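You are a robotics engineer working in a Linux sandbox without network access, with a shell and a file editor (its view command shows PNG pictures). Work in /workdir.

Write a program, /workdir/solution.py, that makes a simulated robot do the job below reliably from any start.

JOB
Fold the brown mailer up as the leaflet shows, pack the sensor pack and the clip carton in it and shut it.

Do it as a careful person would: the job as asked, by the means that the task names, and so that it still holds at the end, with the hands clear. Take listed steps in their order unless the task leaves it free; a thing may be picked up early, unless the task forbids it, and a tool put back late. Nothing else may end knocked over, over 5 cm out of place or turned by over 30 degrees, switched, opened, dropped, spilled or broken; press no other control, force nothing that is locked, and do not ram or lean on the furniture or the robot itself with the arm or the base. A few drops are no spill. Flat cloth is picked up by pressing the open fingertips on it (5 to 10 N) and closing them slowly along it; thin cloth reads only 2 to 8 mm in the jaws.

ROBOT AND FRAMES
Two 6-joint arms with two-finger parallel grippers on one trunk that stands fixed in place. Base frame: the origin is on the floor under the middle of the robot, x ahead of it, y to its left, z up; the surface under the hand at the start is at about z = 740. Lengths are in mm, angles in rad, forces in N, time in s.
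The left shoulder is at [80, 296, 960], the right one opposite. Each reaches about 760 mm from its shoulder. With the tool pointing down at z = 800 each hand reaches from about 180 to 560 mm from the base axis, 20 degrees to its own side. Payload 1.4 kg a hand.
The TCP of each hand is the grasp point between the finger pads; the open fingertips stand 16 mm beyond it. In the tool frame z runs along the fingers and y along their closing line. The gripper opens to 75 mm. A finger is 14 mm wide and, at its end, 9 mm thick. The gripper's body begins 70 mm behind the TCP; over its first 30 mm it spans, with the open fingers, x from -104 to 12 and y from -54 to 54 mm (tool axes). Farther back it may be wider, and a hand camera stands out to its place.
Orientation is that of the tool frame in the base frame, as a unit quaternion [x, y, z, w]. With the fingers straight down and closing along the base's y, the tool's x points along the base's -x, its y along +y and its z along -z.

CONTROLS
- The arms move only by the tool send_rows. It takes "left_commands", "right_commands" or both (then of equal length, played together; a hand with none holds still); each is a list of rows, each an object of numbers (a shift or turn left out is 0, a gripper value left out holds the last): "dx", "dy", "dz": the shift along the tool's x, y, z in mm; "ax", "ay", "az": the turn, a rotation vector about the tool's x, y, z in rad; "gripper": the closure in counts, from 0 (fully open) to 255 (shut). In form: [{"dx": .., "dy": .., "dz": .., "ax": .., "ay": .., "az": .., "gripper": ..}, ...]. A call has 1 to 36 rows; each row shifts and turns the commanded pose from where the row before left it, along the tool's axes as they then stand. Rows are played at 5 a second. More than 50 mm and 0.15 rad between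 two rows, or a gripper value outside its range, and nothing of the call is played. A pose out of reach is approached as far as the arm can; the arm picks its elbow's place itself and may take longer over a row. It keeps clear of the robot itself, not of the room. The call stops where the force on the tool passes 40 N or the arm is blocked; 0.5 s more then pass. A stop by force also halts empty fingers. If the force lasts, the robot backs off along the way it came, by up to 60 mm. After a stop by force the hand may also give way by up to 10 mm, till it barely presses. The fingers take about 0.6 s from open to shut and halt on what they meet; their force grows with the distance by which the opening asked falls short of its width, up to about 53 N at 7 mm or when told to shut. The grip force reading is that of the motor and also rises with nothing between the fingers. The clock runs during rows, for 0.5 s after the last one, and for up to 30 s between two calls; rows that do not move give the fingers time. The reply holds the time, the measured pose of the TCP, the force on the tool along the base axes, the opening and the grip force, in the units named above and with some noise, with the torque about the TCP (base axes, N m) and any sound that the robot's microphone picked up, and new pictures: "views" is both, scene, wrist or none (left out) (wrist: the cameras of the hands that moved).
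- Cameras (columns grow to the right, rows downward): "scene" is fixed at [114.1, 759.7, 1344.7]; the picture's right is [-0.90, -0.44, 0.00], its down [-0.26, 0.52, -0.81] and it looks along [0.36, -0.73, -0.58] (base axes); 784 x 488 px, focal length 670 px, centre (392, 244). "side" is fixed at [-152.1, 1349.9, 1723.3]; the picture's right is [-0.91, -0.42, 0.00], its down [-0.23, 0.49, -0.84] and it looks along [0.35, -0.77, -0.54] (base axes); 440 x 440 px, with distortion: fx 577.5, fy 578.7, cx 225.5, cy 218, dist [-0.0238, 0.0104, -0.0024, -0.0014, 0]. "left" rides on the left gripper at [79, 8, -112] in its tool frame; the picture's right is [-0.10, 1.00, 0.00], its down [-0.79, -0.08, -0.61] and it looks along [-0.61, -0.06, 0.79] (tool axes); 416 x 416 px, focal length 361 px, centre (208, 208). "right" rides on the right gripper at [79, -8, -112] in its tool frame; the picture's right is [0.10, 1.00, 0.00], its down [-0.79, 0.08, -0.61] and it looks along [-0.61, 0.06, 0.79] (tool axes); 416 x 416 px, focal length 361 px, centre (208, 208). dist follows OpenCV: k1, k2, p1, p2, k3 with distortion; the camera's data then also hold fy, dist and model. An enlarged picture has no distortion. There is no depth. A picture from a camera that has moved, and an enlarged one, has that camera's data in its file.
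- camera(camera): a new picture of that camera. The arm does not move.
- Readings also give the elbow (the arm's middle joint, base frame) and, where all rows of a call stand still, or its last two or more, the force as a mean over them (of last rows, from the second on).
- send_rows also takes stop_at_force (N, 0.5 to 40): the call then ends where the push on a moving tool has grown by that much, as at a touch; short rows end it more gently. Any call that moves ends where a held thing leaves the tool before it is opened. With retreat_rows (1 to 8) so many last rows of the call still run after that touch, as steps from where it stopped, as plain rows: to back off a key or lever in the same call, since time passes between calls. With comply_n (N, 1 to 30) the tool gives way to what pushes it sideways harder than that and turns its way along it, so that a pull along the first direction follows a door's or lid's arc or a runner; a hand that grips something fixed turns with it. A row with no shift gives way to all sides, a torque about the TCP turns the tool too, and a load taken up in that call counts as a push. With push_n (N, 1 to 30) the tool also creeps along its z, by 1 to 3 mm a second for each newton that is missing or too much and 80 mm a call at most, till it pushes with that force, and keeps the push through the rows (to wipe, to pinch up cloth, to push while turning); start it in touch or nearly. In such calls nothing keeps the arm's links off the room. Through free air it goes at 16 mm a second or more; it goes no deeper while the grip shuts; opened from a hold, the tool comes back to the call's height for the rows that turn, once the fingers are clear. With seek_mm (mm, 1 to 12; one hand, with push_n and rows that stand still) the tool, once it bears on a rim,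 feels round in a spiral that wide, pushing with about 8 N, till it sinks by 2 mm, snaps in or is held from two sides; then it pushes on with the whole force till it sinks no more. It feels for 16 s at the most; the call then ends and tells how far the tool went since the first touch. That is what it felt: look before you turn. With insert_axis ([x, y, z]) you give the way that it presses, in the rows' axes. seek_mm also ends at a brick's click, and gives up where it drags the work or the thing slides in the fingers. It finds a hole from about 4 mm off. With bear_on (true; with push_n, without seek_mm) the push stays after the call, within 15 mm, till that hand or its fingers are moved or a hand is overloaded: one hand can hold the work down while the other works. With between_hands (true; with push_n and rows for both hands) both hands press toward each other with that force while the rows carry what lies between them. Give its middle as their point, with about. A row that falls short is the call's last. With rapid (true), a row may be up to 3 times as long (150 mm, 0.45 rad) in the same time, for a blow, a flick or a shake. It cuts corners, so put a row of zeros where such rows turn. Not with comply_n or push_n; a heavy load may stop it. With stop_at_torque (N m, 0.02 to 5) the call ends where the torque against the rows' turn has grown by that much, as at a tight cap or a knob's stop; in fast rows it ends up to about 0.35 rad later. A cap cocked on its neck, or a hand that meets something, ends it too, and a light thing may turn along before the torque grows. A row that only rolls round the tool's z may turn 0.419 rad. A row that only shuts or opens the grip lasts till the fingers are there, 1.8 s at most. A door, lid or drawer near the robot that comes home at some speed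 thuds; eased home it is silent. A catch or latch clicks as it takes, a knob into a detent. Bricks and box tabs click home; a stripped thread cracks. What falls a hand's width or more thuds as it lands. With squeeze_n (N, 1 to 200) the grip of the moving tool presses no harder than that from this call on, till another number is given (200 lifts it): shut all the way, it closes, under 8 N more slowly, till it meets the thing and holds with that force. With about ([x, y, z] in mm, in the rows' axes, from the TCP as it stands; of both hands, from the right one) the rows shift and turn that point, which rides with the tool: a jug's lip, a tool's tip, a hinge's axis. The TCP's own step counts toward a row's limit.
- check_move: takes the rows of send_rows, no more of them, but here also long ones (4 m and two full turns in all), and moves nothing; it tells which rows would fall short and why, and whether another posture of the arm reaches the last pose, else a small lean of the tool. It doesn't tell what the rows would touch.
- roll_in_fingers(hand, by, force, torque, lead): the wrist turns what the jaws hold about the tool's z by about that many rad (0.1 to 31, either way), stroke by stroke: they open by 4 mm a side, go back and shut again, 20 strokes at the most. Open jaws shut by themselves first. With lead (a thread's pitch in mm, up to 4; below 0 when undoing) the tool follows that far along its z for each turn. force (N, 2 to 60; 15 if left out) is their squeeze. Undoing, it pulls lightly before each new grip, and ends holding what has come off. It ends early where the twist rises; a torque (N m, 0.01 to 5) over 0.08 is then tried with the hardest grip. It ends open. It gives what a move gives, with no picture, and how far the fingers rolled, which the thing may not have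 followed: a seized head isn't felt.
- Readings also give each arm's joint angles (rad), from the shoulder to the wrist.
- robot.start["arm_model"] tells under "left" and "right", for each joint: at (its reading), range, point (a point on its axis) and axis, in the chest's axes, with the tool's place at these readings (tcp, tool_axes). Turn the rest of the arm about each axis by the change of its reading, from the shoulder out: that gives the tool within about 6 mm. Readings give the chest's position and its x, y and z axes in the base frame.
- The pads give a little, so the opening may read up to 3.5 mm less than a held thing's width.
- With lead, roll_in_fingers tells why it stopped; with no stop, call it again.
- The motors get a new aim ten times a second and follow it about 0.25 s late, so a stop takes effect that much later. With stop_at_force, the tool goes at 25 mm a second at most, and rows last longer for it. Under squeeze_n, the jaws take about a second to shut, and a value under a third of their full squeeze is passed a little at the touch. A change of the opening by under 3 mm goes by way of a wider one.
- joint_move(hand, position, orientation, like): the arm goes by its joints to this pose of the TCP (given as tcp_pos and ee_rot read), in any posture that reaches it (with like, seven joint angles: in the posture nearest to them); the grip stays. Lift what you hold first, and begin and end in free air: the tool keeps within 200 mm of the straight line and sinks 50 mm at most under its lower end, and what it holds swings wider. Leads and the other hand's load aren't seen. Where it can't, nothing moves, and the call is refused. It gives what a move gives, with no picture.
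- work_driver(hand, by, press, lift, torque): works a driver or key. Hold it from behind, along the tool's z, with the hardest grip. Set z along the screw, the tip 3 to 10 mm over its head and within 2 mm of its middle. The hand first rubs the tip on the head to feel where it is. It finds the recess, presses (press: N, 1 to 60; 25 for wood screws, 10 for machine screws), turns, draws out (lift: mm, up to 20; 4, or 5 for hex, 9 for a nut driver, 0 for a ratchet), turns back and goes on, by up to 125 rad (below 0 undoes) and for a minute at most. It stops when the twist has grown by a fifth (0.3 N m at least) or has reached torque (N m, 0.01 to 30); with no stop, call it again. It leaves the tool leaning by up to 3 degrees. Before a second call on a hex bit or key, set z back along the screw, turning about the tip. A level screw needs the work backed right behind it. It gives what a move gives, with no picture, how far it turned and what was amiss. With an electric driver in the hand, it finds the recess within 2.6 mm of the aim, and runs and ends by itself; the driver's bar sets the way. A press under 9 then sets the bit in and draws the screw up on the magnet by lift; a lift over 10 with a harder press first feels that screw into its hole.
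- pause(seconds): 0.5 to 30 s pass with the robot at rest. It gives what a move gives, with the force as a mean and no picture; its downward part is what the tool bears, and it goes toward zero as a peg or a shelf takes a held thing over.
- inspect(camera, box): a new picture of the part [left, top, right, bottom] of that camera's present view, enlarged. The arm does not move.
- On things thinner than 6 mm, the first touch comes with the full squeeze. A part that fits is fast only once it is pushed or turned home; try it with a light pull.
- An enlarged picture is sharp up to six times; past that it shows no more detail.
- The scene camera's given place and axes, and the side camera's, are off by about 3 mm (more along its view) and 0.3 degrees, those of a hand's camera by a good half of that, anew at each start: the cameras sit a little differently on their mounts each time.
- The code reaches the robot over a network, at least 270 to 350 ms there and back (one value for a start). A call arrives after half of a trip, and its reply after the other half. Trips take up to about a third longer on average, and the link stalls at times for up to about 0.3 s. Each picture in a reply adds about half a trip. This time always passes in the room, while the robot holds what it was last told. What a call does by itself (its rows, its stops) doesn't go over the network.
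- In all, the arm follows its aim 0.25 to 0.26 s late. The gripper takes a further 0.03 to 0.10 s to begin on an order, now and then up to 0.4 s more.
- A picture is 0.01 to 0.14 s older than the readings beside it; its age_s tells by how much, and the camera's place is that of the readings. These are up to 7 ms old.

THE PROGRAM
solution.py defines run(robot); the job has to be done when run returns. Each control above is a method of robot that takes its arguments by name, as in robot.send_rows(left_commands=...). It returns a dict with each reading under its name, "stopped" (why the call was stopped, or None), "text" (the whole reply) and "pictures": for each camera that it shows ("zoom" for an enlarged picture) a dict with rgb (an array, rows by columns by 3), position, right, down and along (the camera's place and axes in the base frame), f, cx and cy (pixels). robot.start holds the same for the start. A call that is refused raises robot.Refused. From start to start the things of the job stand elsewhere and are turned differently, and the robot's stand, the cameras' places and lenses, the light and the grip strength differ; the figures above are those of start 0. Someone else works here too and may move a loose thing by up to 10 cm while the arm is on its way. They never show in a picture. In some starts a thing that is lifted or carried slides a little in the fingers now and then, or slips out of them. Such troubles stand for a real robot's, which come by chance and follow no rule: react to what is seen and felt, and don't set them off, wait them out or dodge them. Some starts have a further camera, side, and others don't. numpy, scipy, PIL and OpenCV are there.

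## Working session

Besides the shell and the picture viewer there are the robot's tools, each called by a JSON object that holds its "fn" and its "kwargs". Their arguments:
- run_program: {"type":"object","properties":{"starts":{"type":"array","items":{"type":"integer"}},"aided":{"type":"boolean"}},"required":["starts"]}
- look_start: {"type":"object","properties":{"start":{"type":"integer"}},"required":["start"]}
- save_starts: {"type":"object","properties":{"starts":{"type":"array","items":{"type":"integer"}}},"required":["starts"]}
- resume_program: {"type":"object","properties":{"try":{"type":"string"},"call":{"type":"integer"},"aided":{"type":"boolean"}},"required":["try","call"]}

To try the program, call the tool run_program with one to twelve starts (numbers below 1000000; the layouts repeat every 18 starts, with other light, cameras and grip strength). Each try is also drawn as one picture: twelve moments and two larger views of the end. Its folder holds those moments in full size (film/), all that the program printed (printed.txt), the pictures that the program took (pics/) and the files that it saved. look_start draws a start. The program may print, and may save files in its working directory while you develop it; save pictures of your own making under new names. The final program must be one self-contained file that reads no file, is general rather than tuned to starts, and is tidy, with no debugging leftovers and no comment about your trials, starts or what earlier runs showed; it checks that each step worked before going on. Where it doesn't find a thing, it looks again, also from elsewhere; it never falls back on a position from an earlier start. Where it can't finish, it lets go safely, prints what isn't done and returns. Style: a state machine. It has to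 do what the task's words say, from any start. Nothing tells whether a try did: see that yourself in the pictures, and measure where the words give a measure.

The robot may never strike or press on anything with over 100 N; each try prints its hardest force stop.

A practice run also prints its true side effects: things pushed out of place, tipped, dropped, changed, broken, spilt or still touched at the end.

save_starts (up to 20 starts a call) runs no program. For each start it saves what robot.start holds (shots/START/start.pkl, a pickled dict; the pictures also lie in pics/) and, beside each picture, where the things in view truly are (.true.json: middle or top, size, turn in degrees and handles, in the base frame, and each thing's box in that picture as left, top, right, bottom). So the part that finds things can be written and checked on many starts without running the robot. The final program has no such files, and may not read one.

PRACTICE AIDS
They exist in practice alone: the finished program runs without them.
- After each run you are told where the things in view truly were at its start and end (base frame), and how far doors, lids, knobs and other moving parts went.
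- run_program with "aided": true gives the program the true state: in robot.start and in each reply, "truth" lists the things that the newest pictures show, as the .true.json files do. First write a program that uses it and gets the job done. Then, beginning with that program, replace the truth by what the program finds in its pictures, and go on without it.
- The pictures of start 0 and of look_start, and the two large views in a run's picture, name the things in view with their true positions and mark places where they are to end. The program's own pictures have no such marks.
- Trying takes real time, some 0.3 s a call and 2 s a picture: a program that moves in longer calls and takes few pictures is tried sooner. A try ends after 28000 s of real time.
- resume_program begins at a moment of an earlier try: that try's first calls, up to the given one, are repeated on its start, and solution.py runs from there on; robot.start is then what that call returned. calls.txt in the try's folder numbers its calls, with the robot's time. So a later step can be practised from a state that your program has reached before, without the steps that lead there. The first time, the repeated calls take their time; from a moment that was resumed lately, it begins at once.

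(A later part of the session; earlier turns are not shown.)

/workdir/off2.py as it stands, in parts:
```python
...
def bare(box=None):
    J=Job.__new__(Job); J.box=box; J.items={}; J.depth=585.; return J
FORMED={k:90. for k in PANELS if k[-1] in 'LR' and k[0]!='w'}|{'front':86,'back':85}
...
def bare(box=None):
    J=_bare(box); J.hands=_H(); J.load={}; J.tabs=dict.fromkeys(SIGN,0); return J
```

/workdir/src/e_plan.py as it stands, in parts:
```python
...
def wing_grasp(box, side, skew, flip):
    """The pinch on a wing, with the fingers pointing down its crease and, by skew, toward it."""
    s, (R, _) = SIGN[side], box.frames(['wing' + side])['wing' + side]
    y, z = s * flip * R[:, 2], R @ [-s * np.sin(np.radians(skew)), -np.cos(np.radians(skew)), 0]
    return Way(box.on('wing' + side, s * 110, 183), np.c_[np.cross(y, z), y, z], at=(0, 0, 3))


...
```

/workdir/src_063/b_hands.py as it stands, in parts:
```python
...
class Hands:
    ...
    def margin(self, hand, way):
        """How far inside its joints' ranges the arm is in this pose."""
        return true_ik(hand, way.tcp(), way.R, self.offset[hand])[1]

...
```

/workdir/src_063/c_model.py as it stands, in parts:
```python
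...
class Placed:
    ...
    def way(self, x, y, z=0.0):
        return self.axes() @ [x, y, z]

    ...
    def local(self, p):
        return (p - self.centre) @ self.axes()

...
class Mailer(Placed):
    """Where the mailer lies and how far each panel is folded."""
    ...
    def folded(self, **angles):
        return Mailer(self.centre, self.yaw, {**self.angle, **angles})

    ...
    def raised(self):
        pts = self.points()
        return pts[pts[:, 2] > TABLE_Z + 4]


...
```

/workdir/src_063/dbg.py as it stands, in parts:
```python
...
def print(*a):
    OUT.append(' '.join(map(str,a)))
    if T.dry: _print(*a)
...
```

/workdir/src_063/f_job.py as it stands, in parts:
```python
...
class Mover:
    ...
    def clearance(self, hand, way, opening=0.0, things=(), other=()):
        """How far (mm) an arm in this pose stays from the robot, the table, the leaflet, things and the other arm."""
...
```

```bash
cd /workdir && cat src/d_eyes.py
```

```text
# ---------------------------------------------------------------- seeing

NUDGE_SIGMA = np.r_[[1.0] * 3, [np.radians(0.2)] * 3]
ARM_SIGMA = np.r_[np.radians([0.6, 1.2, 0.8, 3, 2, 3]), 15, 6, 4, np.radians([0.5, 1.0, 0.01])]
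MOUNT_SIGMA = np.r_[[2.0] * 3, [np.radians(0.2)] * 3]
ANGLE_RANGES = {'ear': (-44, 136), 'front': (-4, 116), 'back': (-4, 106), 'lid': (-70, 108), 'tuck': (-20, 116),
                'wing': (-20, 116), 'outer': (-4, 96), 'inner': (-6, 190)}
HALF_EDGE, EDGE_COST, VETO, PRIOR_PULL = 0.02, 0.3, 1.0, 2.5
ITEM_MATCH, BLUR, STEEP = 0.48, 1.5, 0.05
STAND_SIGMA = np.r_[[4.0] * 3, [np.radians(0.35)] * 3]


def sample(image, uv):
    """The image's values at these places; not a number outside it."""
    if not uv.size:
        return np.zeros(uv.shape[:-1] + image.shape[2:])
    grid = (uv - 0.5).astype(np.float32).reshape((-1,) + uv.shape[-2:])
    return cv2.remap(image, grid[..., 0], grid[..., 1], cv2.INTER_LINEAR, borderValue=[np.nan] * 4).reshape(uv.shape[:-1] + image.shape[2:])


def tones(rgb):
    """Lightness and blueness, on scales that exposure and colour cast only shift."""
    red, green, blue = np.moveaxis(np.log(rgb + 10), -1, 0)
    return np.stack([(red + green + blue) / 3, blue - red], -1).astype(np.float32)


def screws(P, g, points, axes):
    """How fast each of P moves along its g when it turns about each of these axes."""
    return np.einsum('nk,njk->nj', g, np.cross(axes, P[:, None] - points))


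def robust_fit(A, miss, value, sigma, scale):
    """The change of some values that best explains the misses, keeping the values within about sigma of zero."""
    x = np.zeros(len(value))
    for softness in (4, 2, 1, 1):
        w = 1 / (1 + ((A @ x - miss) / (scale * softness)) ** 2) / (1.5 * scale) ** 2
        x = np.linalg.solve((A.T * w) @ A + np.diag(sigma ** -2), (A.T * w) @ miss - value / sigma ** 2)
    return x


class View:
    """A picture, and where its camera stood."""

    def __init__(self, name, picture, hands):
        self.name, self.rgb = name, np.asarray(picture['rgb'])
        self.f, self.centre = np.array([picture['f'], picture.get('fy', picture['f'])]), np.array([picture['cx'], picture['cy']])
        if picture.get('dist') is not None:
            K = np.array([[self.f[0], 0, self.centre[0]], [0, self.f[1], self.centre[1]], [0, 0, 1]])
            self.rgb = cv2.undistort(self.rgb, K, np.array(picture['dist'], float))
        self.prepare()
        axes = Rotation.from_matrix(np.array([picture[k] for k in ('right', 'down', 'along')], float).T).as_matrix()
        self.given = self.pose = np.array(picture['position'], float), axes
        self.nudge = np.zeros(6)
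        if name in SIDE:
            p, R = hands.reading(name)
            self.q, self.given = hands.joints(name), (R.T @ (self.given[0] - p), R.T @ axes)
            self.opening = hands.gap(name)

    def prepare(self):
        red, green, blue = cv2.split(cv2.GaussianBlur(self.rgb.astype(np.float32), (0, 0), 0.7))
        self.warmth, self.light = (red - blue) / (red + blue + 30), (red + green + blue) / 3
        dark = cv2.morphologyEx(((self.light < 60) & (self.warmth < 0.1)).astype(np.uint8), cv2.MORPH_OPEN, np.ones((5, 5)))
        self.clear = 1 - cv2.dilate(dark, np.ones((9, 9))).astype(np.float32)
        self.card = np.clip((self.warmth - 0.06) / 0.1, -1, 1) * self.clear

    @cached_property
    def contrast(self):
        """The squares and the product of the picture's slopes across and down, of brightness and of warmth together."""
        slopes = [(cv2.Sobel(c, -1, 1, 0, scale=1 / 8), cv2.Sobel(c, -1, 0, 1, scale=1 / 8)) for c in (np.log(self.light + 10), 2 * self.warmth)]
        return cv2.GaussianBlur(sum(cv2.merge([x * x, x * y, y * y]) for x, y in slopes), (0, 0), 1.1)

    @cached_property
    def tones(self):
        return tones(cv2.GaussianBlur(self.rgb.astype(np.float32), (0, 0), 1.0))

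    def edge_strength(self, uv, n):
        """How strong an edge with normal n passes these places; not a number where the view is blocked."""
        xx, xy, yy = np.moveaxis(sample(self.contrast, uv), -1, 0)
        across = np.maximum(xx * n[..., 0] ** 2 + 2 * xy * n[..., 0] * n[..., 1] + yy * n[..., 1] ** 2, 0)
        return np.where(sample(self.clear, uv) > 0.5, np.sqrt(across) - np.sqrt(np.maximum(xx + yy - across, 0)), np.nan)

    def normals(self, P, T):
        """The places of edge points in the picture, the edge's normals there, and its length there for each mm."""
        uv = self.project(P)
        n = (self.project(P + T) - uv)[..., ::-1] * [1, -1]
        length = np.linalg.norm(n, axis=-1)
        return uv, n / (length[..., None] + 1e-9), length

    def unhidden(self, P, frames):
        """Which of these points none of these panels hides."""
        seen = np.ones(P.shape[:-1], bool)
        for number, name in enumerate(PANELS):
            if name in frames:
                R, t = frames[name]
                p, c = (P - t) @ R - UP, (self.pose[0] - t) @ R - UP
                behind = seen & (p[..., 2] * np.sign(c[2]) < -1)
                hit = p[behind] + (c - p[behind]) * (p[behind][:, 2:] / (p[behind][:, 2:] - c[2]))
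                seen[behind] = panel_at(hit[:, 0], hit[:, 1]) != number
        return seen

    def place(self, offsets, mounts):
        (c, R), by = self.given, mounts[self.name] + self.nudge
        c, R = c + R @ by[:3], R @ rot(by[3:])
        if self.name in SIDE:
            p, T = true_fk(self.name, self.q, offsets[self.name])
            c, R = p + T @ c, T @ R
        self.pose = c, R

    def hide(self, centres, radii):
        """Leaves out what these balls cover."""
        for uv, depth, radius in zip(self.project(centres), (centres - self.pose[0]) @ self.pose[1][:, 2], radii):
            if depth > 100:
                cv2.circle(self.clear, tuple(map(int, uv)), int((radius + 10) * self.f[0] / depth), 0, -1)
        self.card *= self.clear

    def project(self, P):
        d = (P - self.pose[0]) @ self.pose[1]
        return self.centre + self.f * d[..., :2] / np.maximum(d[..., 2:], 1.0)

    def slope(self, P, n):
        """How far the picture of P moves along n, for each mm that P moves."""
        d = (P - self.pose[0]) @ self.pose[1]
        g = n * self.f / d[:, 2:]
        return np.c_[g, -(g * d[:, :2]).sum(1) / d[:, 2]] @ self.pose[1].T

    def outline(self, box):
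        """Points of the card's outline, their places in the picture, and the outline's normals there."""
        frames, mask = box.frames(), np.zeros(self.warmth.shape, np.uint8)
        for name, (R, t) in frames.items():
            corners = self.project(t + np.insert(PANELS[name][3], 2, 1, 1) @ R.T)
            cv2.fillPoly(mask, [np.round(16 * (corners - 0.5)).astype(np.int32)], 1, shift=4)
        P = np.vstack([t + RIMS[name][0] @ R.T for name, (R, t) in frames.items()])
        T = np.vstack([np.cross(UP, RIMS[name][1]) @ R.T for name, (R, t) in frames.items()])
        (uv, n, _), mask = self.normals(P, T), mask.astype(np.float32)
        n *= np.sign(sample(mask, uv - 3 * n) - sample(mask, uv + 3 * n))[:, None]
        free = (sample(mask, uv - 3 * n) > 0) & (sample(mask, uv + 3 * n) == 0) & (sample(mask, uv + 7 * n) == 0)
        free &= (P - self.pose[0]) @ self.pose[1][:, 2] > 40
        return P[free], uv[free], n[free]

    def card_edges(self, uv, normal, reach):
        """Along each normal, the nearest step from card to something cooler: its distance, and whether there is one."""
        t = np.arange(-reach - 3, reach + 3.01, 0.5)
        profile = sample(self.warmth, uv[:, None] + t[None, :, None] * normal[:, None])
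        t, step = t[6:-6], profile[:, 4:-8] - profile[:, 8:-4]
        step = np.where((profile[:, :-12] > 0.12) & (profile[:, 12:] < -0.02) & np.isfinite(step), step, 0) * (1 - 0.3 * (t / reach) ** 2)
        peak = step.max(1, keepdims=True)
        weight = np.where(np.abs(t - t[step.argmax(1), None]) <= 1.5, np.maximum(step - peak / 2, 0), 0)
        return (weight * t).sum(1) / (weight.sum(1) + 1e-9), peak[:, 0] > 0.08


def outline_match(views, box):
    """From 0 to 1: how much of the outline that should be in sight parts card from something else."""
    steps = []
    for view in views:
        _, uv, n = view.outline(box)
        within, beyond = sample(view.card, uv - 3 * n), sample(view.card, uv + 3 * n)
        steps.append(((within - beyond) / 2)[np.abs(within * beyond) > 0])
    return np.concatenate(steps).sum() / (sum(map(len, steps)) + 100)


def search_table(views, box, cell=6.0):
    """Places all over the table where the mailer's sections at some heights best fit the card that the views show there."""
    X, Y = np.meshgrid(np.arange(60, 800, cell), np.arange(-600, 600, cell), indexing='ij')
    points, layers, found = box.local(np.vstack([t + surface(PANELS[name][3], 4) @ R.T for name, (R, t) in box.frames().items()])), [], []
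    for z in (0, 30, 55, 100, 140):
        section = points[np.abs(points[:, 2] - z) < 4]
        if len(section):
            card = np.array([sample(v.card, v.project(np.stack([X, Y, 0 * X + TABLE_Z + z], -1))) for v in views])
            layers.append((z, section, np.clip((card > 0.6).sum(0) - 2 * (card < -0.9).sum(0), -2, 1).astype(np.float32)))
    for yaw in range(0, 360, 4):
        score = 0
        for z, section, seen in layers:
            shape = np.zeros((111, 111), np.float32)
            shape[tuple(np.round(section @ rot_z(np.radians(yaw)).T / cell + 55).astype(int).T[:2])] = 1
            kernel = 2 * shape if z else 2 * shape - cv2.dilate(shape, np.ones((13, 13)))
            score = score + cv2.filter2D(seen, -1, kernel, borderType=cv2.BORDER_CONSTANT)
        i = np.unravel_index(score.argmax(), score.shape)
        found.append((score[i], X[i], Y[i], yaw))
    places = []
    for _, x, y, yaw in sorted(found, reverse=True):
        if not any(box.moved((x, y), yaw).near(place, 60, 30) for place in places):
            places.append(box.moved((x, y), yaw))
    return places[:3]


def slide_to_outline(views, box, step, count):
    """The mailer at the best of the places near by, `count` steps (mm) to each side and as many turns."""
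    grid = np.arange(-count, count + 1)
    moves = np.array(list(product(step * grid, step * grid, step / 170 * grid)))
    score = -0.02 * np.linalg.norm(moves * [1, 1, 100], axis=1)
    for view in views:
        P, uv, n = (part[::3] for part in view.outline(box))
        slopes = np.stack([view.slope(P, np.tile(axis, (len(P), 1))) for axis in np.eye(2)], -1)
        flow = np.stack([slopes[:, 0], slopes[:, 1], np.einsum('nk,nkj->nj', np.cross(UP, P - box.centre), slopes)])
        places, card = (uv + np.tensordot(moves, flow, 1)).astype(np.float32), cv2.GaussianBlur(view.card, (0, 0), step / 4)
        n = ((1 + step / 2) * n).astype(np.float32)
        score += np.nansum(sample(card, places - n) - sample(card, places + n), 1)
    x, y, turn = moves[score.argmax()]
    return box.moved(box.centre + [x, y, 0], box.yaw + np.degrees(turn))


def swing_to_edges(views, box, name, expected):
    """The mailer with one panel at the angle where the pictures best show it."""
    low, high = next(span for kind, span in ANGLE_RANGES.items() if kind in name)
    angles, frames = np.arange(low, high, 2.0), box.frames()
    parts = [name] + [flap for flap in FLAPS if PANELS[flap][0] == name and abs(box.angle[flap]) < 30]
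    others = {panel: frame for panel, frame in frames.items() if panel not in branch(name)}
    shapes = [box.bent(name, a).frames(parts) for a in angles]

    def placed(flat, shifted=True):
        return np.array([np.vstack([shifted * shape[part][1] + flat(part) @ shape[part][0].T for part in parts]) for shape in shapes])

    P, T = placed(lambda part: box.edges(part)[0]), placed(lambda part: box.edges(part)[1], False)
    S = placed(lambda part: SURFACES[part][::3])
    score = -PRIOR_PULL * np.sqrt(np.abs(angles - expected) + 4) - 5 * np.maximum(TABLE_Z - 4 - S[..., 2].min(1), 0)
    for view in views:
        uv, n, length = view.normals(P, T)
        strength = np.maximum(view.edge_strength(uv, n), 0)
        score += np.nansum((strength / (strength + HALF_EDGE) - EDGE_COST) * np.minimum(length, 1) * view.unhidden(P, others), 1)
        score += VETO * np.nansum(np.minimum(sample(view.card, view.project(S)), 0) * view.unhidden(S, others), 1)
    return box.bent(name, angles[score.argmax()])


def snap_to_edges(views, box, panels, reaches):
    """Moves the mailer, these panels and, by a hair, the cameras, till the edges lie on those in the pictures."""
    start, count = box, 3 + len(panels)
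    shifts = np.zeros((len(views), 2))
    for reach in reaches:
        frames, rows, misses, t = box.frames(), [], [], np.arange(-reach, reach + 0.01, 0.5)
        P, T = (np.vstack([(1 - k) * frames[name][1] + box.edges(name)[k] @ frames[name][0].T for name in PANELS]) for k in (0, 1))
        owner = np.concatenate([[name] * len(box.edges(name)[0]) for name in PANELS])
        moving = np.array([np.full(len(P), True)] + [np.isin(owner, branch(name)) for name in panels]).T
        hinges = np.array([box.centre] + [box.on(name, *PANELS[name][1]) for name in panels])
        axes = np.array([UP] + [frames[name][0] @ PANELS[name][2] for name in panels])
        for i, view in enumerate(views):
            uv, n, length = view.normals(P, T)
            profile = view.edge_strength((uv + shifts[i])[:, None] + t[:, None] * n[:, None], n[:, None])
            peak = profile.max(1, keepdims=True)
            weight = np.maximum(profile - 0.6 * peak, 0)
            hit = view.unhidden(P, frames) & (peak[:, 0] > HALF_EDGE) & (length > 0.25) & (np.maximum(weight[:, 0], weight[:, -1]) < 0.3 * peak[:, 0])
            g = view.slope(P[hit], n[hit])
            A = np.zeros((len(g), count + shifts.size))
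            A[:, :count] = np.c_[g[:, :2], np.radians(screws(P[hit], g, hinges, axes)) * moving[hit]]
            A[:, count + 2 * i:count + 2 * i + 2] = n[hit]
            rows.append(A)
            misses.append(weight[hit] @ t / weight[hit].sum(1))
        value = np.r_[0, 0, 0, [box.bend(name) - start.bend(name) for name in panels], shifts.ravel()]
        x = robust_fit(np.vstack(rows), np.concatenate(misses), value, np.r_[5, 5, 3, [2.0] * len(panels), [0.3] * shifts.size], reach / 4)
        box, shifts = box.moved(box.centre + np.r_[x[:2], 0], box.yaw + x[2]), shifts + x[count:].reshape(-1, 2)
        for name, change in zip(panels, x[3:]):
            box = box.bent(name, box.bend(name) + change)
    return box


def relief(image, cell):
    """The slopes of a picture's tones along its two axes, the steep ones flattened."""
    smooth = cv2.GaussianBlur(image, (0, 0), max(0.9, BLUR / cell))
    return [np.nan_to_num(np.tanh(slope / (cell * STEEP))) for slope in np.gradient(smooth, axis=(0, 1))]


@lru_cache
def item_pattern(name, cell):
    """The relief of an item's face, a pixel to the cell (mm)."""
    _, ground, patches = ITEM_FACE[name]
    reach = [round((max(abs(p[k]) + p[k + 2] / 2 for p in patches) + 3) / cell) for k in (0, 1)]
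    x, y = np.meshgrid(*(cell * np.arange(-n, n + 1) for n in reach), indexing='ij')
    face = np.tile(np.array(ground, float), x.shape + (1,))
    for px, py, length, width, colour in patches:
        cover = np.clip((length / 2 - np.abs(x - px)) / 2.5 + 0.5, 0, 1) * np.clip((width / 2 - np.abs(y - py)) / 2.5 + 0.5, 0, 1)
        face += cover[..., None] * (colour - face)
    return relief(tones(face), cell)


def match_item(view, name, around, reach, cell, turns):
    """How well (up to 1) an item's face is seen within reach (mm) of a place and at these turns from it, and where it is seen best."""
    patterns, found = item_pattern(name, cell), []
    size, n = patterns[0].shape[:2], round(reach / cell)
    grid = np.stack(np.meshgrid(*(cell * np.arange(-n - k // 2, n + k // 2 + 1) for k in size), [ITEM_FACE[name][0]], indexing='ij'), -1)[:, :, 0]
    for turn in turns:
        frame, score = Placed(around.centre, around.yaw + turn, around.centre[2]), 1
        for seen, pattern in zip(relief(sample(view.tones, view.project(frame.centre + grid @ frame.axes().T)), cell), patterns):
            power = cv2.boxFilter((seen ** 2).sum(-1), -1, size[::-1], anchor=(0, 0), normalize=False)[:2 * n + 1, :2 * n + 1]
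            score = score * np.maximum(2 * cv2.matchTemplate(seen, pattern, cv2.TM_CCORR) / (power + (pattern ** 2).sum()), 0)
        i, j = np.unravel_index(score.argmax(), score.shape)
        found.append((score[i, j] ** 0.5, Placed(frame.at(cell * (i - n), cell * (j - n)), frame.yaw, around.centre[2])))
    return max(found, key=lambda pair: pair[0])


class Eyes:
    """Takes pictures and finds the mailer and the items in them."""

    def __init__(self, robot, hands):
        self.robot, self.hands = robot, hands
        self.mounts = {name: np.zeros(6) for name in ('left', 'right', 'scene', 'side')}
        self.fixed = [name for name in ('scene', 'side') if name in robot.start['pictures']]

    def fixed_views(self):
        return [self.placed(name, self.robot.camera(camera=name)['pictures'][name]) for name in self.fixed]

    def hand_views(self, hand):
        return [self.placed(hand, self.hands.picture(hand)[hand])]

    def placed(self, name, picture):
        view = View(name, picture, self.hands)
        view.place(self.hands.offset, self.mounts)
        for hand in set(SIDE) - {name}:
            view.hide(*arm_balls(hand, *self.hands.pose(hand), self.hands.gap(hand)))
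        return view

    def calibrate(self, views, box, reaches):
        """Moves the blank, the arms' offsets and the cameras till the outline fits the views; tells how much of it does."""
        offsets = dict(self.hands.offset)
        for reach in reaches:
            blocks = {'box': (np.zeros(3), np.array([100, 100, 1.0]))}
            blocks.update({i: (v.nudge, NUDGE_SIGMA * (1 if v.name in SIDE else 0.2)) for i, v in enumerate(views)})
            blocks.update({h + ' arm': (offsets[h], ARM_SIGMA) for h in SIDE})
            blocks.update({name: (m, MOUNT_SIGMA if name in SIDE else STAND_SIGMA) for name, m in self.mounts.items()})
            ends = np.cumsum([len(value) for value, _ in blocks.values()])
            span = {key: slice(end - len(blocks[key][0]), end) for key, end in zip(blocks, ends)}
            rows, misses, tried = [], [], 0
            for i, view in enumerate(views):
                P, uv, n = view.outline(box)
                if not len(P):
                    continue
                miss, hit = view.card_edges(uv, n, reach)
                tried += len(P)
                P, g = P[hit], view.slope(P[hit], n[hit])
                A = np.zeros((len(P), ends[-1]))
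                A[:, span['box']] = np.c_[g[:, :2], screws(P, g, box.centre[None], UP[None])]
                A[:, span[i]] = A[:, span[view.name]] = -np.c_[g @ view.pose[1], screws(P, g, view.pose[0][None], view.pose[1].T)]
                if view.name in SIDE:
                    pts, axes, _ = chain(view.name, view.q + offsets[view.name][:6])
                    pts += offsets[view.name][6:9]
                    A[:, span[view.name + ' arm']] = -np.c_[screws(P, g, pts[:6], axes), g, screws(P, g, pts[:1], np.eye(3))]
                rows.append(A)
                misses.append(miss[hit])
            if sum(map(len, misses)) < 30:
                return 0.0
            A, miss = np.vstack(rows), np.concatenate(misses)
            value, sigma = (np.concatenate(part) for part in zip(*blocks.values()))
            x = robust_fit(A, miss, value, sigma, max(0.6, reach / 6))
            box.centre, box.yaw = box.centre + np.r_[x[:2], 0], wrap(box.yaw + np.degrees(x[2]))
            offsets = {h: offsets[h] + x[span[h + ' arm']] for h in SIDE}
            self.mounts = {name: m + x[span[name]] for name, m in self.mounts.items()}
            for i, view in enumerate(views):
                view.nudge = view.nudge + x[span[i]]
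                view.place(offsets, self.mounts)
        for hand in SIDE:
            self.hands.recalibrate(hand, offsets[hand])
        return (np.abs(A @ x - miss) < 1).sum() / tried

    def fit_mailer(self, views, box, panels):
        """The mailer as the views show it, given where it should be and which panels may have moved."""
        panels = [name for name in PANELS if name in panels and not name.startswith('top')]

        def settle(found, swung):
            found = slide_to_outline(views, slide_to_outline(views, found, 7, 5), 2.5, 3)
            for _ in range(2):
                for name in swung:
                    found = swing_to_edges(views, found, name, box.bend(name))
                found = snap_to_edges(views, slide_to_outline(views, found, 2, 2), panels, (5, 4, 3))
            return found

        fits = [(settle(box, panels), 0), (settle(box, ()), 0.03)]
        if max(outline_match(views, found) for found, _ in fits) < 0.65:
            fits += [(settle(place, panels), 0.05 + abs(wrap(place.yaw - box.yaw)) / 1500) for place in search_table(views, box)]
        (found, _), _ = best(fits, lambda fit: outline_match(views, fit[0]) - fit[1])
        return found, outline_match(views, found)

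    def spot_item(self, name, views, others):
        """The place where the views show an item, on the table or on one of these others; None if they do not show it."""
        found = []
        for view in views:
            position, along = view.pose[0], view.pose[1][:, 2]
            distance = (TABLE_Z - position[2]) / min(along[2], -0.5)
            _, place = match_item(view, name, Placed(position + distance * along, 0), min(0.7 * distance, 450), 3.0, range(0, 360, 10))
            if any(np.linalg.norm(other.centre - place.centre) < 50 for other in others):
                place.centre += 18 * (position - place.centre) / (position - place.centre)[2]
            found.append(match_item(view, name, place, 10, 1.0, np.arange(-9, 9.1, 1.5)))
        score, place = max(found, key=lambda pair: pair[0])
        self.score = score  #DBG
        return place if score > ITEM_MATCH else None
```

```bash
cd /workdir && cat src/dbg.py bb.py ed.py off2.py
```

```text
# ================= practice harness (not part of the final program)
import os, pickle, time, traceback, zlib, base64
np.set_printoptions(precision=1, suppress=True, linewidth=200)
NAMES={'front wall':'front','back wall':'back','lid':'lid','tuck flap':'tuck'}
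for t,n in (('L','left'),('R','right')):
    NAMES.update({n+' '+a:b+t for a,b in [('front ear','front_ear'),('back ear','back_ear'),('outer wall','outer'),('wall top','top'),('inner wall','inner'),('lid wing','wing')]})
_print=print; OUT=[]
def print(*a):
    OUT.append(' '.join(map(str,a)))
    if T.dry: _print(*a)
class Tap:
    def __init__(s,robot):
        s.r=robot; s.start=dict(robot.start); s.n=STATE.get('n',0); s.things=dict(STATE.get('things',{})); s.log=[]; s.Refused=robot.Refused; s.dry=hasattr(type(robot),'dry'); s.note(robot.start,'start')
    def note(s,rep,name):
        for t in rep.get('truth') or []: s.things[t['name'].replace('brown mailer ','')]=t
        s.log.append({k:v for k,v in rep.items() if k not in('pictures','truth','arm_model')}|{'call':name,'n':s.n,'things':{k:(t.get('now'),t.get('centre'),t.get('yaw'),t.get('tilt')) for k,t in s.things.items()}}); s.log[-1]=pickle.dumps(s.log[-1])
        for l in rep.get('text','').split('\n'):
            if l.strip() and not l.startswith(('time_s','left_','right_','chest ','left joints','right joints','stops so far')) and name not in ('start','camera','inspect') and 'pics/' not in l and 'picture' not in l: print('  >>#%d'%s.n,l[:160])
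    def __getattr__(s,name):
        def call(**k):
            try: rep=getattr(s.r,name)(**k)
            finally: s.n+=1
            s.note(rep,name); return rep
        return call
def biased(t):
    c0,c1,dy=getattr(J,'bias',((0,0),(0,0),0))
    return np.r_[c1,0]+rot_z(np.radians(dy))@(np.r_[t['centre'][:2],0]-np.r_[c0,0]),float(t['yaw'])+dy
def true_box():
    m=T.things.get('brown mailer')
    if not m: return None
    b=Mailer(*biased(m))
    for n,t in T.things.items():
        if n in NAMES: b.angle[NAMES[n]]=t['now']
    return b
def true_item(name):
    t=T.things.get(name)
    return t and Placed(*biased(t),t['centre'][2]-8.5)
def short(k): return k.replace('front','f').replace('back','b').replace('_ear','e').replace('outer','o').replace('inner','i').replace('top','t').replace('wing','w')
def show(b):
    return '%.0f,%.0f,%.0f '%(*b.centre[:2],b.yaw)+' '.join('%s=%.0f'%(short(k),v) for k,v in b.angle.items() if abs(v)>1.5 and not (k[-1] in 'LR' and k[0]!='w' and abs(v-90)<2.6 and b.angle['inner'+k[-1]]>80))
def say(tag,hand=None,when=True):
    if not when: return
    b=true_box() or J.box; m=T.things.get('brown mailer'); t=''
    if hand:
        g=J.hands.goal[hand]; p=J.hands.point(hand,g.at)
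        t='%s err%s F%s g%.0f'%(b.local(p),(p-g.p)@b.axes(),np.array(J.hands.reply[hand+'_ft_force'])@b.axes(),J.hands.gap(hand))
    print('  #%d'%T.n,tag,t,('| '+show(b)+(' z%s t%s'%(m['centre'][2],m['tilt']) if m and (m['tilt'] or m['centre'][2]>741) else '')) if hand else '')
def plain(v): return dict(name=v.name,png=cv2.imencode('.png',v.rgb)[1].tobytes(),f=v.f,centre=v.centre,pose=v.pose,opening=getattr(v,'opening',None),q=getattr(v,'q',None),given=v.given)
def pbox(b): return b and (b.centre.tolist(),float(b.yaw),{k:float(v) for k,v in getattr(b,'angle',{}).items()})
LOOKS=[]; MARKS={}; T0=time.time()
def flush(keep):
    if len(LOOKS)>keep: pickle.dump(LOOKS,open('looks%04d.pkl'%T.n,'wb')); LOOKS.clear()
def mark(state):
    H=J.hands; flush(5)
    MARKS[T.n]=dict(n=T.n,state=state,things=dict(T.things),box=pbox(J.box),items={k:pbox(v) for k,v in J.items.items()},tabs=dict(J.tabs),visits=dict(J.visits),stage=J.stage,depth=float(J.depth),
        fixed=J.eyes.fixed,mounts={k:v.tolist() for k,v in J.eyes.mounts.items()},offset={k:v.tolist() for k,v in H.offset.items()},opening=dict(H.opening),clicks=H.clicks,
        hands={h:[np.array(x,float).tolist() for x in (*H.command[h],H.lag[h],H.goal[h].p,H.goal[h].R,H.goal[h].push,H.goal[h].at)] for h in SIDE},extra={k:pickle.loads(pickle.dumps(getattr(J,k))) for k in EXTRA if hasattr(J,k)})
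    b=true_box() or J.box
    print('@%d %s t=%.0f | %s'%(T.n,state.upper(),H.reply.get('time_s',0),show(b) if b else ''))
    if state==OPT.get('stop') or len(MARKS)>OPT.get('steps',99) or J.visits[state]>OPT.get('tries',3) or H.reply.get('time_s',0)>OPT.get('tmax',2500): raise Stop()
EXTRA=('contents','bias')
class Stop(Exception): pass
class TestEyes(Eyes):
    def calibrate(s,views,box,reaches):
        if T.dry:
            b=true_box(); box.centre,box.yaw=b.centre,b.yaw; k=int(os.environ.get('OFF',0))
            for h in SIDE: s.hands.recalibrate(h,k*np.r_[0,-.01,-.007,-.07,0,0,-16,0,0,0,0,0])
            return 1
        q=super().calibrate(views,box,reaches); m=T.things.get('brown mailer')
        if m:
            J.bias=(m['centre'][:2],box.centre[:2].tolist(),float(wrap(box.yaw-m['yaw'])))
            print('  cal %.2f err %s %.1f'%(q,box.centre[:2]-m['centre'][:2],J.bias[2]))
            if abs(J.bias[2])<0.6: J.bias=J.bias[:2]+(0.,)
        LOOKS.append(dict(kind='cal',n=T.n,views=[plain(v) for v in views],fit=pbox(box),offset=dict(s.hands.offset),mounts=dict(s.mounts))) if len(views)>8 else 0
        return q
    def fit_mailer(s,views,box,panels,*a,**k):
        if T.dry: return box,1
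        b=true_box()
        LOOKS.append(dict(kind='box',n=T.n,views=[plain(v) for v in views],prior=pbox(box),panels=panels,truth=pbox(b),items={k:pbox(v) for k,v in J.items.items()},state=MARKS[max(MARKS)]['state'] if MARKS else ''))
        if b and OPT.get('truth'): return b,1
        t0=time.process_time(); f,q=super().fit_mailer(views,box,panels,*a,**k); LOOKS[-1]['fit']=pbox(f)
        w=b and ' '.join('%s%+.0f'%(short(k),f.bend(k)-b.bend(k)) for k in PANELS if abs(f.bend(k)-b.bend(k))>4.5 and k[:3]!='top')
        if q<.7 or b and (w or not f.near(b,4,1.5)): print('  fit q%.2f'%q,b and 'err %s %.1f %s'%(b.local(f.centre)[:2],wrap(f.yaw-b.yaw),w))
        return f,q
    def spot_item(s,name,views,others):
        t=true_item(name)
        if T.dry: return J.laid.get(name) or t
        LOOKS.append(dict(kind='item',n=T.n,name=name,views=[plain(v) for v in views],box=pbox(J.box),items={k:pbox(v) for k,v in J.items.items()},near=None,truth={k:pbox(true_item(k)) for k in ITEM_SIZE},truebox=pbox(true_box())))
        f=super().spot_item(name,views,others); LOOKS[-1]['fit']=pbox(f)
        if not f or s.score<.6 or t and not f.near(t,5,4): print('  #%d %s %.2f %s'%(T.n,name,s.score,f and ('err %s %.0f'%(f.centre-t.centre,wrap(f.yaw-t.yaw,180)) if t else '%s %.0f'%(f.centre,f.yaw))))
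        return f
OFFS=os.path.exists('/workdir/v/offs.pkl') and pickle.load(open('/workdir/v/offs.pkl','rb')); MARG={}; _aim=Hands._aim
def aim(s,hand,way,slow):
    if T.dry and MARKS: k=MARKS[max(MARKS)]['state'],hand[0]; MARG[k]=min(MARG.get(k,9),s.margin(hand,way) if 'alloff' not in OPT or s.margin(hand,way)>.3 or not slow else min(true_ik(hand,way.tcp(),way.R,np.array(o[hand]))[1] for o in OFFS))
    return _aim(s,hand,way,slow)
Hands._aim=aim
_search=search_table
def search_table(views,box): return [true_box()] if T.dry else _search(views,box)
class TestJob(Job):
    laid={}
    def move_item(s,name,goal):
        super().move_item(name,goal); s.laid[name]=goal
def run(robot):
    global J,T
    T=Tap(robot)
    if STATE: T.start['pictures']=dict.fromkeys(STATE['fixed'])
    if 'px' in OPT: PACKING_PLACE.centre[0]=OPT['px']
    J=TestJob(T); H=J.hands; J.eyes=TestEyes(T,H)
    if STATE:
        S=STATE; J.box=S['box'] and Mailer(*S['box']); J.items={k:Placed(v[0],v[1],v[0][2]) for k,v in S['items'].items()}
        J.tabs,J.visits,J.stage,J.depth=S['tabs'],Counter(S['visits']),S['stage'],S['depth']; J.visits[S['state']]-=1
        J.eyes.mounts={k:np.array(v) for k,v in S['mounts'].items()}; H.offset={k:np.array(v) for k,v in S['offset'].items()}; H.opening,H.clicks=S['opening'],S['clicks']
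        for k,v in S['extra'].items(): setattr(J,k,v)
        for h,v in S['hands'].items():
            v=[np.array(x) for x in v]; H.command[h]=tuple(v[:2]); H.lag[h]=v[2]; H.goal[h]=Way(*v[3:])
    try: exp() if 'exp' in globals() else J.run()
    except Stop: pass
    except Exception: print(traceback.format_exc()[-900:])
    finally:
        b=true_box() or J.box
        print('END #%d t=%.0f cpu=%.0f real=%.0f..%.0f | %s'%(T.n,H.reply.get('time_s',0),time.process_time(),T0%10000,time.time()%10000,show(b) if b else ''))
        if T.dry: print('margins',' '.join('%s/%s=%.2f'%(*k,v) for k,v in MARG.items() if v<.02))
        else:
            open('dbg.txt','w').write('\n'.join(OUT)+'\n'); _print(OUT[-1][:150])
            flush(0)
            for n,v in (('log',T.log),('marks',MARKS)): pickle.dump(v,open(n+'.pkl','wb'))
"""bb.py [k=v ...] [from=RUN@CALL] [exp=FILE] [dry=S1,S2]: builds the practice version of solution.py"""
import sys,glob,pickle,subprocess,os
os.chdir('/workdir')
opt=dict(a.split('=',1) for a in sys.argv[1:]); state={}
if 'from' in opt:
    r,c=opt['from'].split('@'); d=glob.glob('runs/%03d_start%s'%(int(r.split('_')[0]),(r+'_*').split('_')[1]))[0]; state=pickle.load(open(d+'/marks.pkl','rb'))[int(c)]
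    print(d,state['state'])
o={k:(int(v) if v.lstrip('-').isdigit() else v) for k,v in opt.items() if k not in('from','exp','dry')}
src=''.join(open(f).read() for f in sorted(glob.glob('src/[a-z]_*.py')))+open('src/dbg.py').read()
if 'exp' in opt: src+=open(opt['exp']).read()
src+='\nOPT=%r\nSTATE=%r\n'%(o,state)
compile(src,'solution.py','exec'); open('solution.py','w').write(src)
if 'dry' in opt:
    for s in opt['dry'].split(','): subprocess.run(['python3','dry2.py',s]+([d,c] if state else []))
def sub(f,a,b,n=1):
    f={'A':'src/a_arm.py','B':'src/b_hands.py','C':'src/c_model.py','D':'src/d_eyes.py','E':'src/e_plan.py','F':'src/f_job.py'}.get(f,f)
    s=open(f).read(); assert s.count(a)>=1,(f,a); assert n==0 or s.count(a)==n,(f,a,s.count(a)); open(f,'w').write(s.replace(a,b))
def cut(f,a,b,new):
    f={'A':'src/a_arm.py','B':'src/b_hands.py','C':'src/c_model.py','D':'src/d_eyes.py','E':'src/e_plan.py','F':'src/f_job.py'}.get(f,f)
    s=open(f).read(); i=s.index(a); j=s.index(b,i) if b else len(s); open(f,'w').write(s[:i]+new+s[j:])
import glob,pickle,json,numpy as np
exec(compile(''.join(open(f).read() for f in sorted(glob.glob('/workdir/src/[a-z]_*.py'))),'src','exec'))
np.set_printoptions(precision=1,suppress=True,linewidth=200)
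def say(*a,**k): pass
def bare(box=None):
    J=Job.__new__(Job); J.box=box; J.items={}; J.depth=585.; return J
FORMED={k:90. for k in PANELS if k[-1] in 'LR' and k[0]!='w'}|{'front':86,'back':85}

class _H:
    offset={h:np.zeros(12) for h in SIDE}
    margin=Hands.margin
_bare=bare
def bare(box=None):
    J=_bare(box); J.hands=_H(); J.load={}; J.tabs=dict.fromkeys(SIGN,0); return J
```

```bash
cd /workdir && export OMP_NUM_THREADS=1 OPENBLAS_NUM_THREADS=1 && cat > t_w.py <<'E'
from off2 import *
for bx in (422,396):
  for skew in (60,68):
    print('x',bx,'skew',skew,' rows lid, cols wing; margin*250/clearance')
    for lid in (-45,-30,-20,-10,0,20,40):
        row=[]
        for w in (0,15,30,45,60,90,115):
            b=Mailer((bx,0),-90).folded(**FORMED).folded(back=90,lid=lid,wingR=w)
            J=bare(b); way=wing_grasp(b,'R',skew,1)
            pts=b.raised(); loc=b.local(pts); keep=np.linalg.norm(pts-way.p,axis=1)>60
            row.append('%4.0f/%3.0f'%(250*J.hands.margin('right',way),J.clearance('right',way,0,pts[keep&(loc[:,2]<62)])))
        print(lid,' '.join(row))
E
python3 t_w.py
```

```text
x 422 skew 60  rows lid, cols wing; margin*250/clearance
-45 -161/ -2  -25/-21   72/ 10  128/ 45  146/ 50   80/ 50  -60/ 50
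-30  -63/-10  129/ 28  186/ 50  247/ 50  291/ 50  237/ 50   95/ 50
-20   65/ 17  144/ 50  195/ 50  261/ 50  272/ 50  293/ 50  180/ 50
-10  120/ 50  152/ 50  206/ 50  226/ 50  213/ 50  250/ 50  177/ 50
0  127/ 50  160/ 50  207/ 50  173/ 50  160/ 50  197/ 50  143/ 50
20  144/ 50  163/ 50  118/ 50   76/ 50   41/ 50   71/ 45   73/ 48
40  139/ 50   67/ 50  -62/ 20 -144/-13 -184/-29 -188/-60 -198/-38
x 422 skew 68  rows lid, cols wing; margin*250/clearance
-45 -120/ -9   52/-15  159/ 32  217/ 50  233/ 50  155/ 50   -7/ 50
-30  -13/-15  111/ 41  170/ 50  241/ 50  291/ 50  293/ 50  148/ 50
-20   82/ 19  117/ 50  178/ 50  245/ 50  231/ 50  272/ 50  178/ 50
-10   86/ 50  123/ 50  187/ 50  192/ 50  177/ 50  217/ 50  145/ 50
0   92/ 50  130/ 50  181/ 50  145/ 50  132/ 50  170/ 50  110/ 42
20  104/ 50  143/ 50   66/ 50   -9/ 46  -48/ 22  -28/  9   46/ 34
40  117/ 50   10/ 50 -126/ 12 -204/-20 -239/-56 -251/-87 -307/-66
x 396 skew 60  rows lid, cols wing; margin*250/clearance
-45 -117/ -2   39/ -4  137/ 36  189/ 50  197/ 50  133/ 50  -33/ 50
-30    5/  7  137/ 50  187/ 50  250/ 50  303/ 50  246/ 50  121/ 50
-20   97/ 44  144/ 50  197/ 50  256/ 50  244/ 50  286/ 50  183/ 50
-10  121/ 50  153/ 50  209/ 50  199/ 50  187/ 50  228/ 50  173/ 50
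0  128/ 50  162/ 50  179/ 50  148/ 50  137/ 50  178/ 50  137/ 50
20  146/ 50  136/ 50   92/ 50   61/ 50   26/ 42   66/ 37   62/ 48
40  112/ 50   45/ 50  -91/  2 -176/-34 -212/-49 -214/-60 -261/-38
x 396 skew 68  rows lid, cols wing; margin*250/clearance
-45 -106/-10  104/ 11  159/ 50  225/ 50  262/ 50  196/ 50   42/ 50
-30   42/ 12  112/ 50  171/ 50  243/ 50  262/ 50  296/ 50  161/ 50
-20   81/ 45  118/ 50  180/ 50  216/ 50  204/ 50  249/ 50  175/ 50
-10   86/ 50  125/ 50  190/ 50  165/ 50  153/ 50  196/ 50  140/ 50
0   92/ 50  132/ 50  153/ 50  120/ 50  108/ 50  151/ 50  103/ 42
20  105/ 50  125/ 50   48/ 50  -31/ 30  -70/  9  -41/ -2   32/ 34
40  118/ 50  -16/ 37 -159/-13 -237/-36 -268/-56 -278/-87 -360/-66
```

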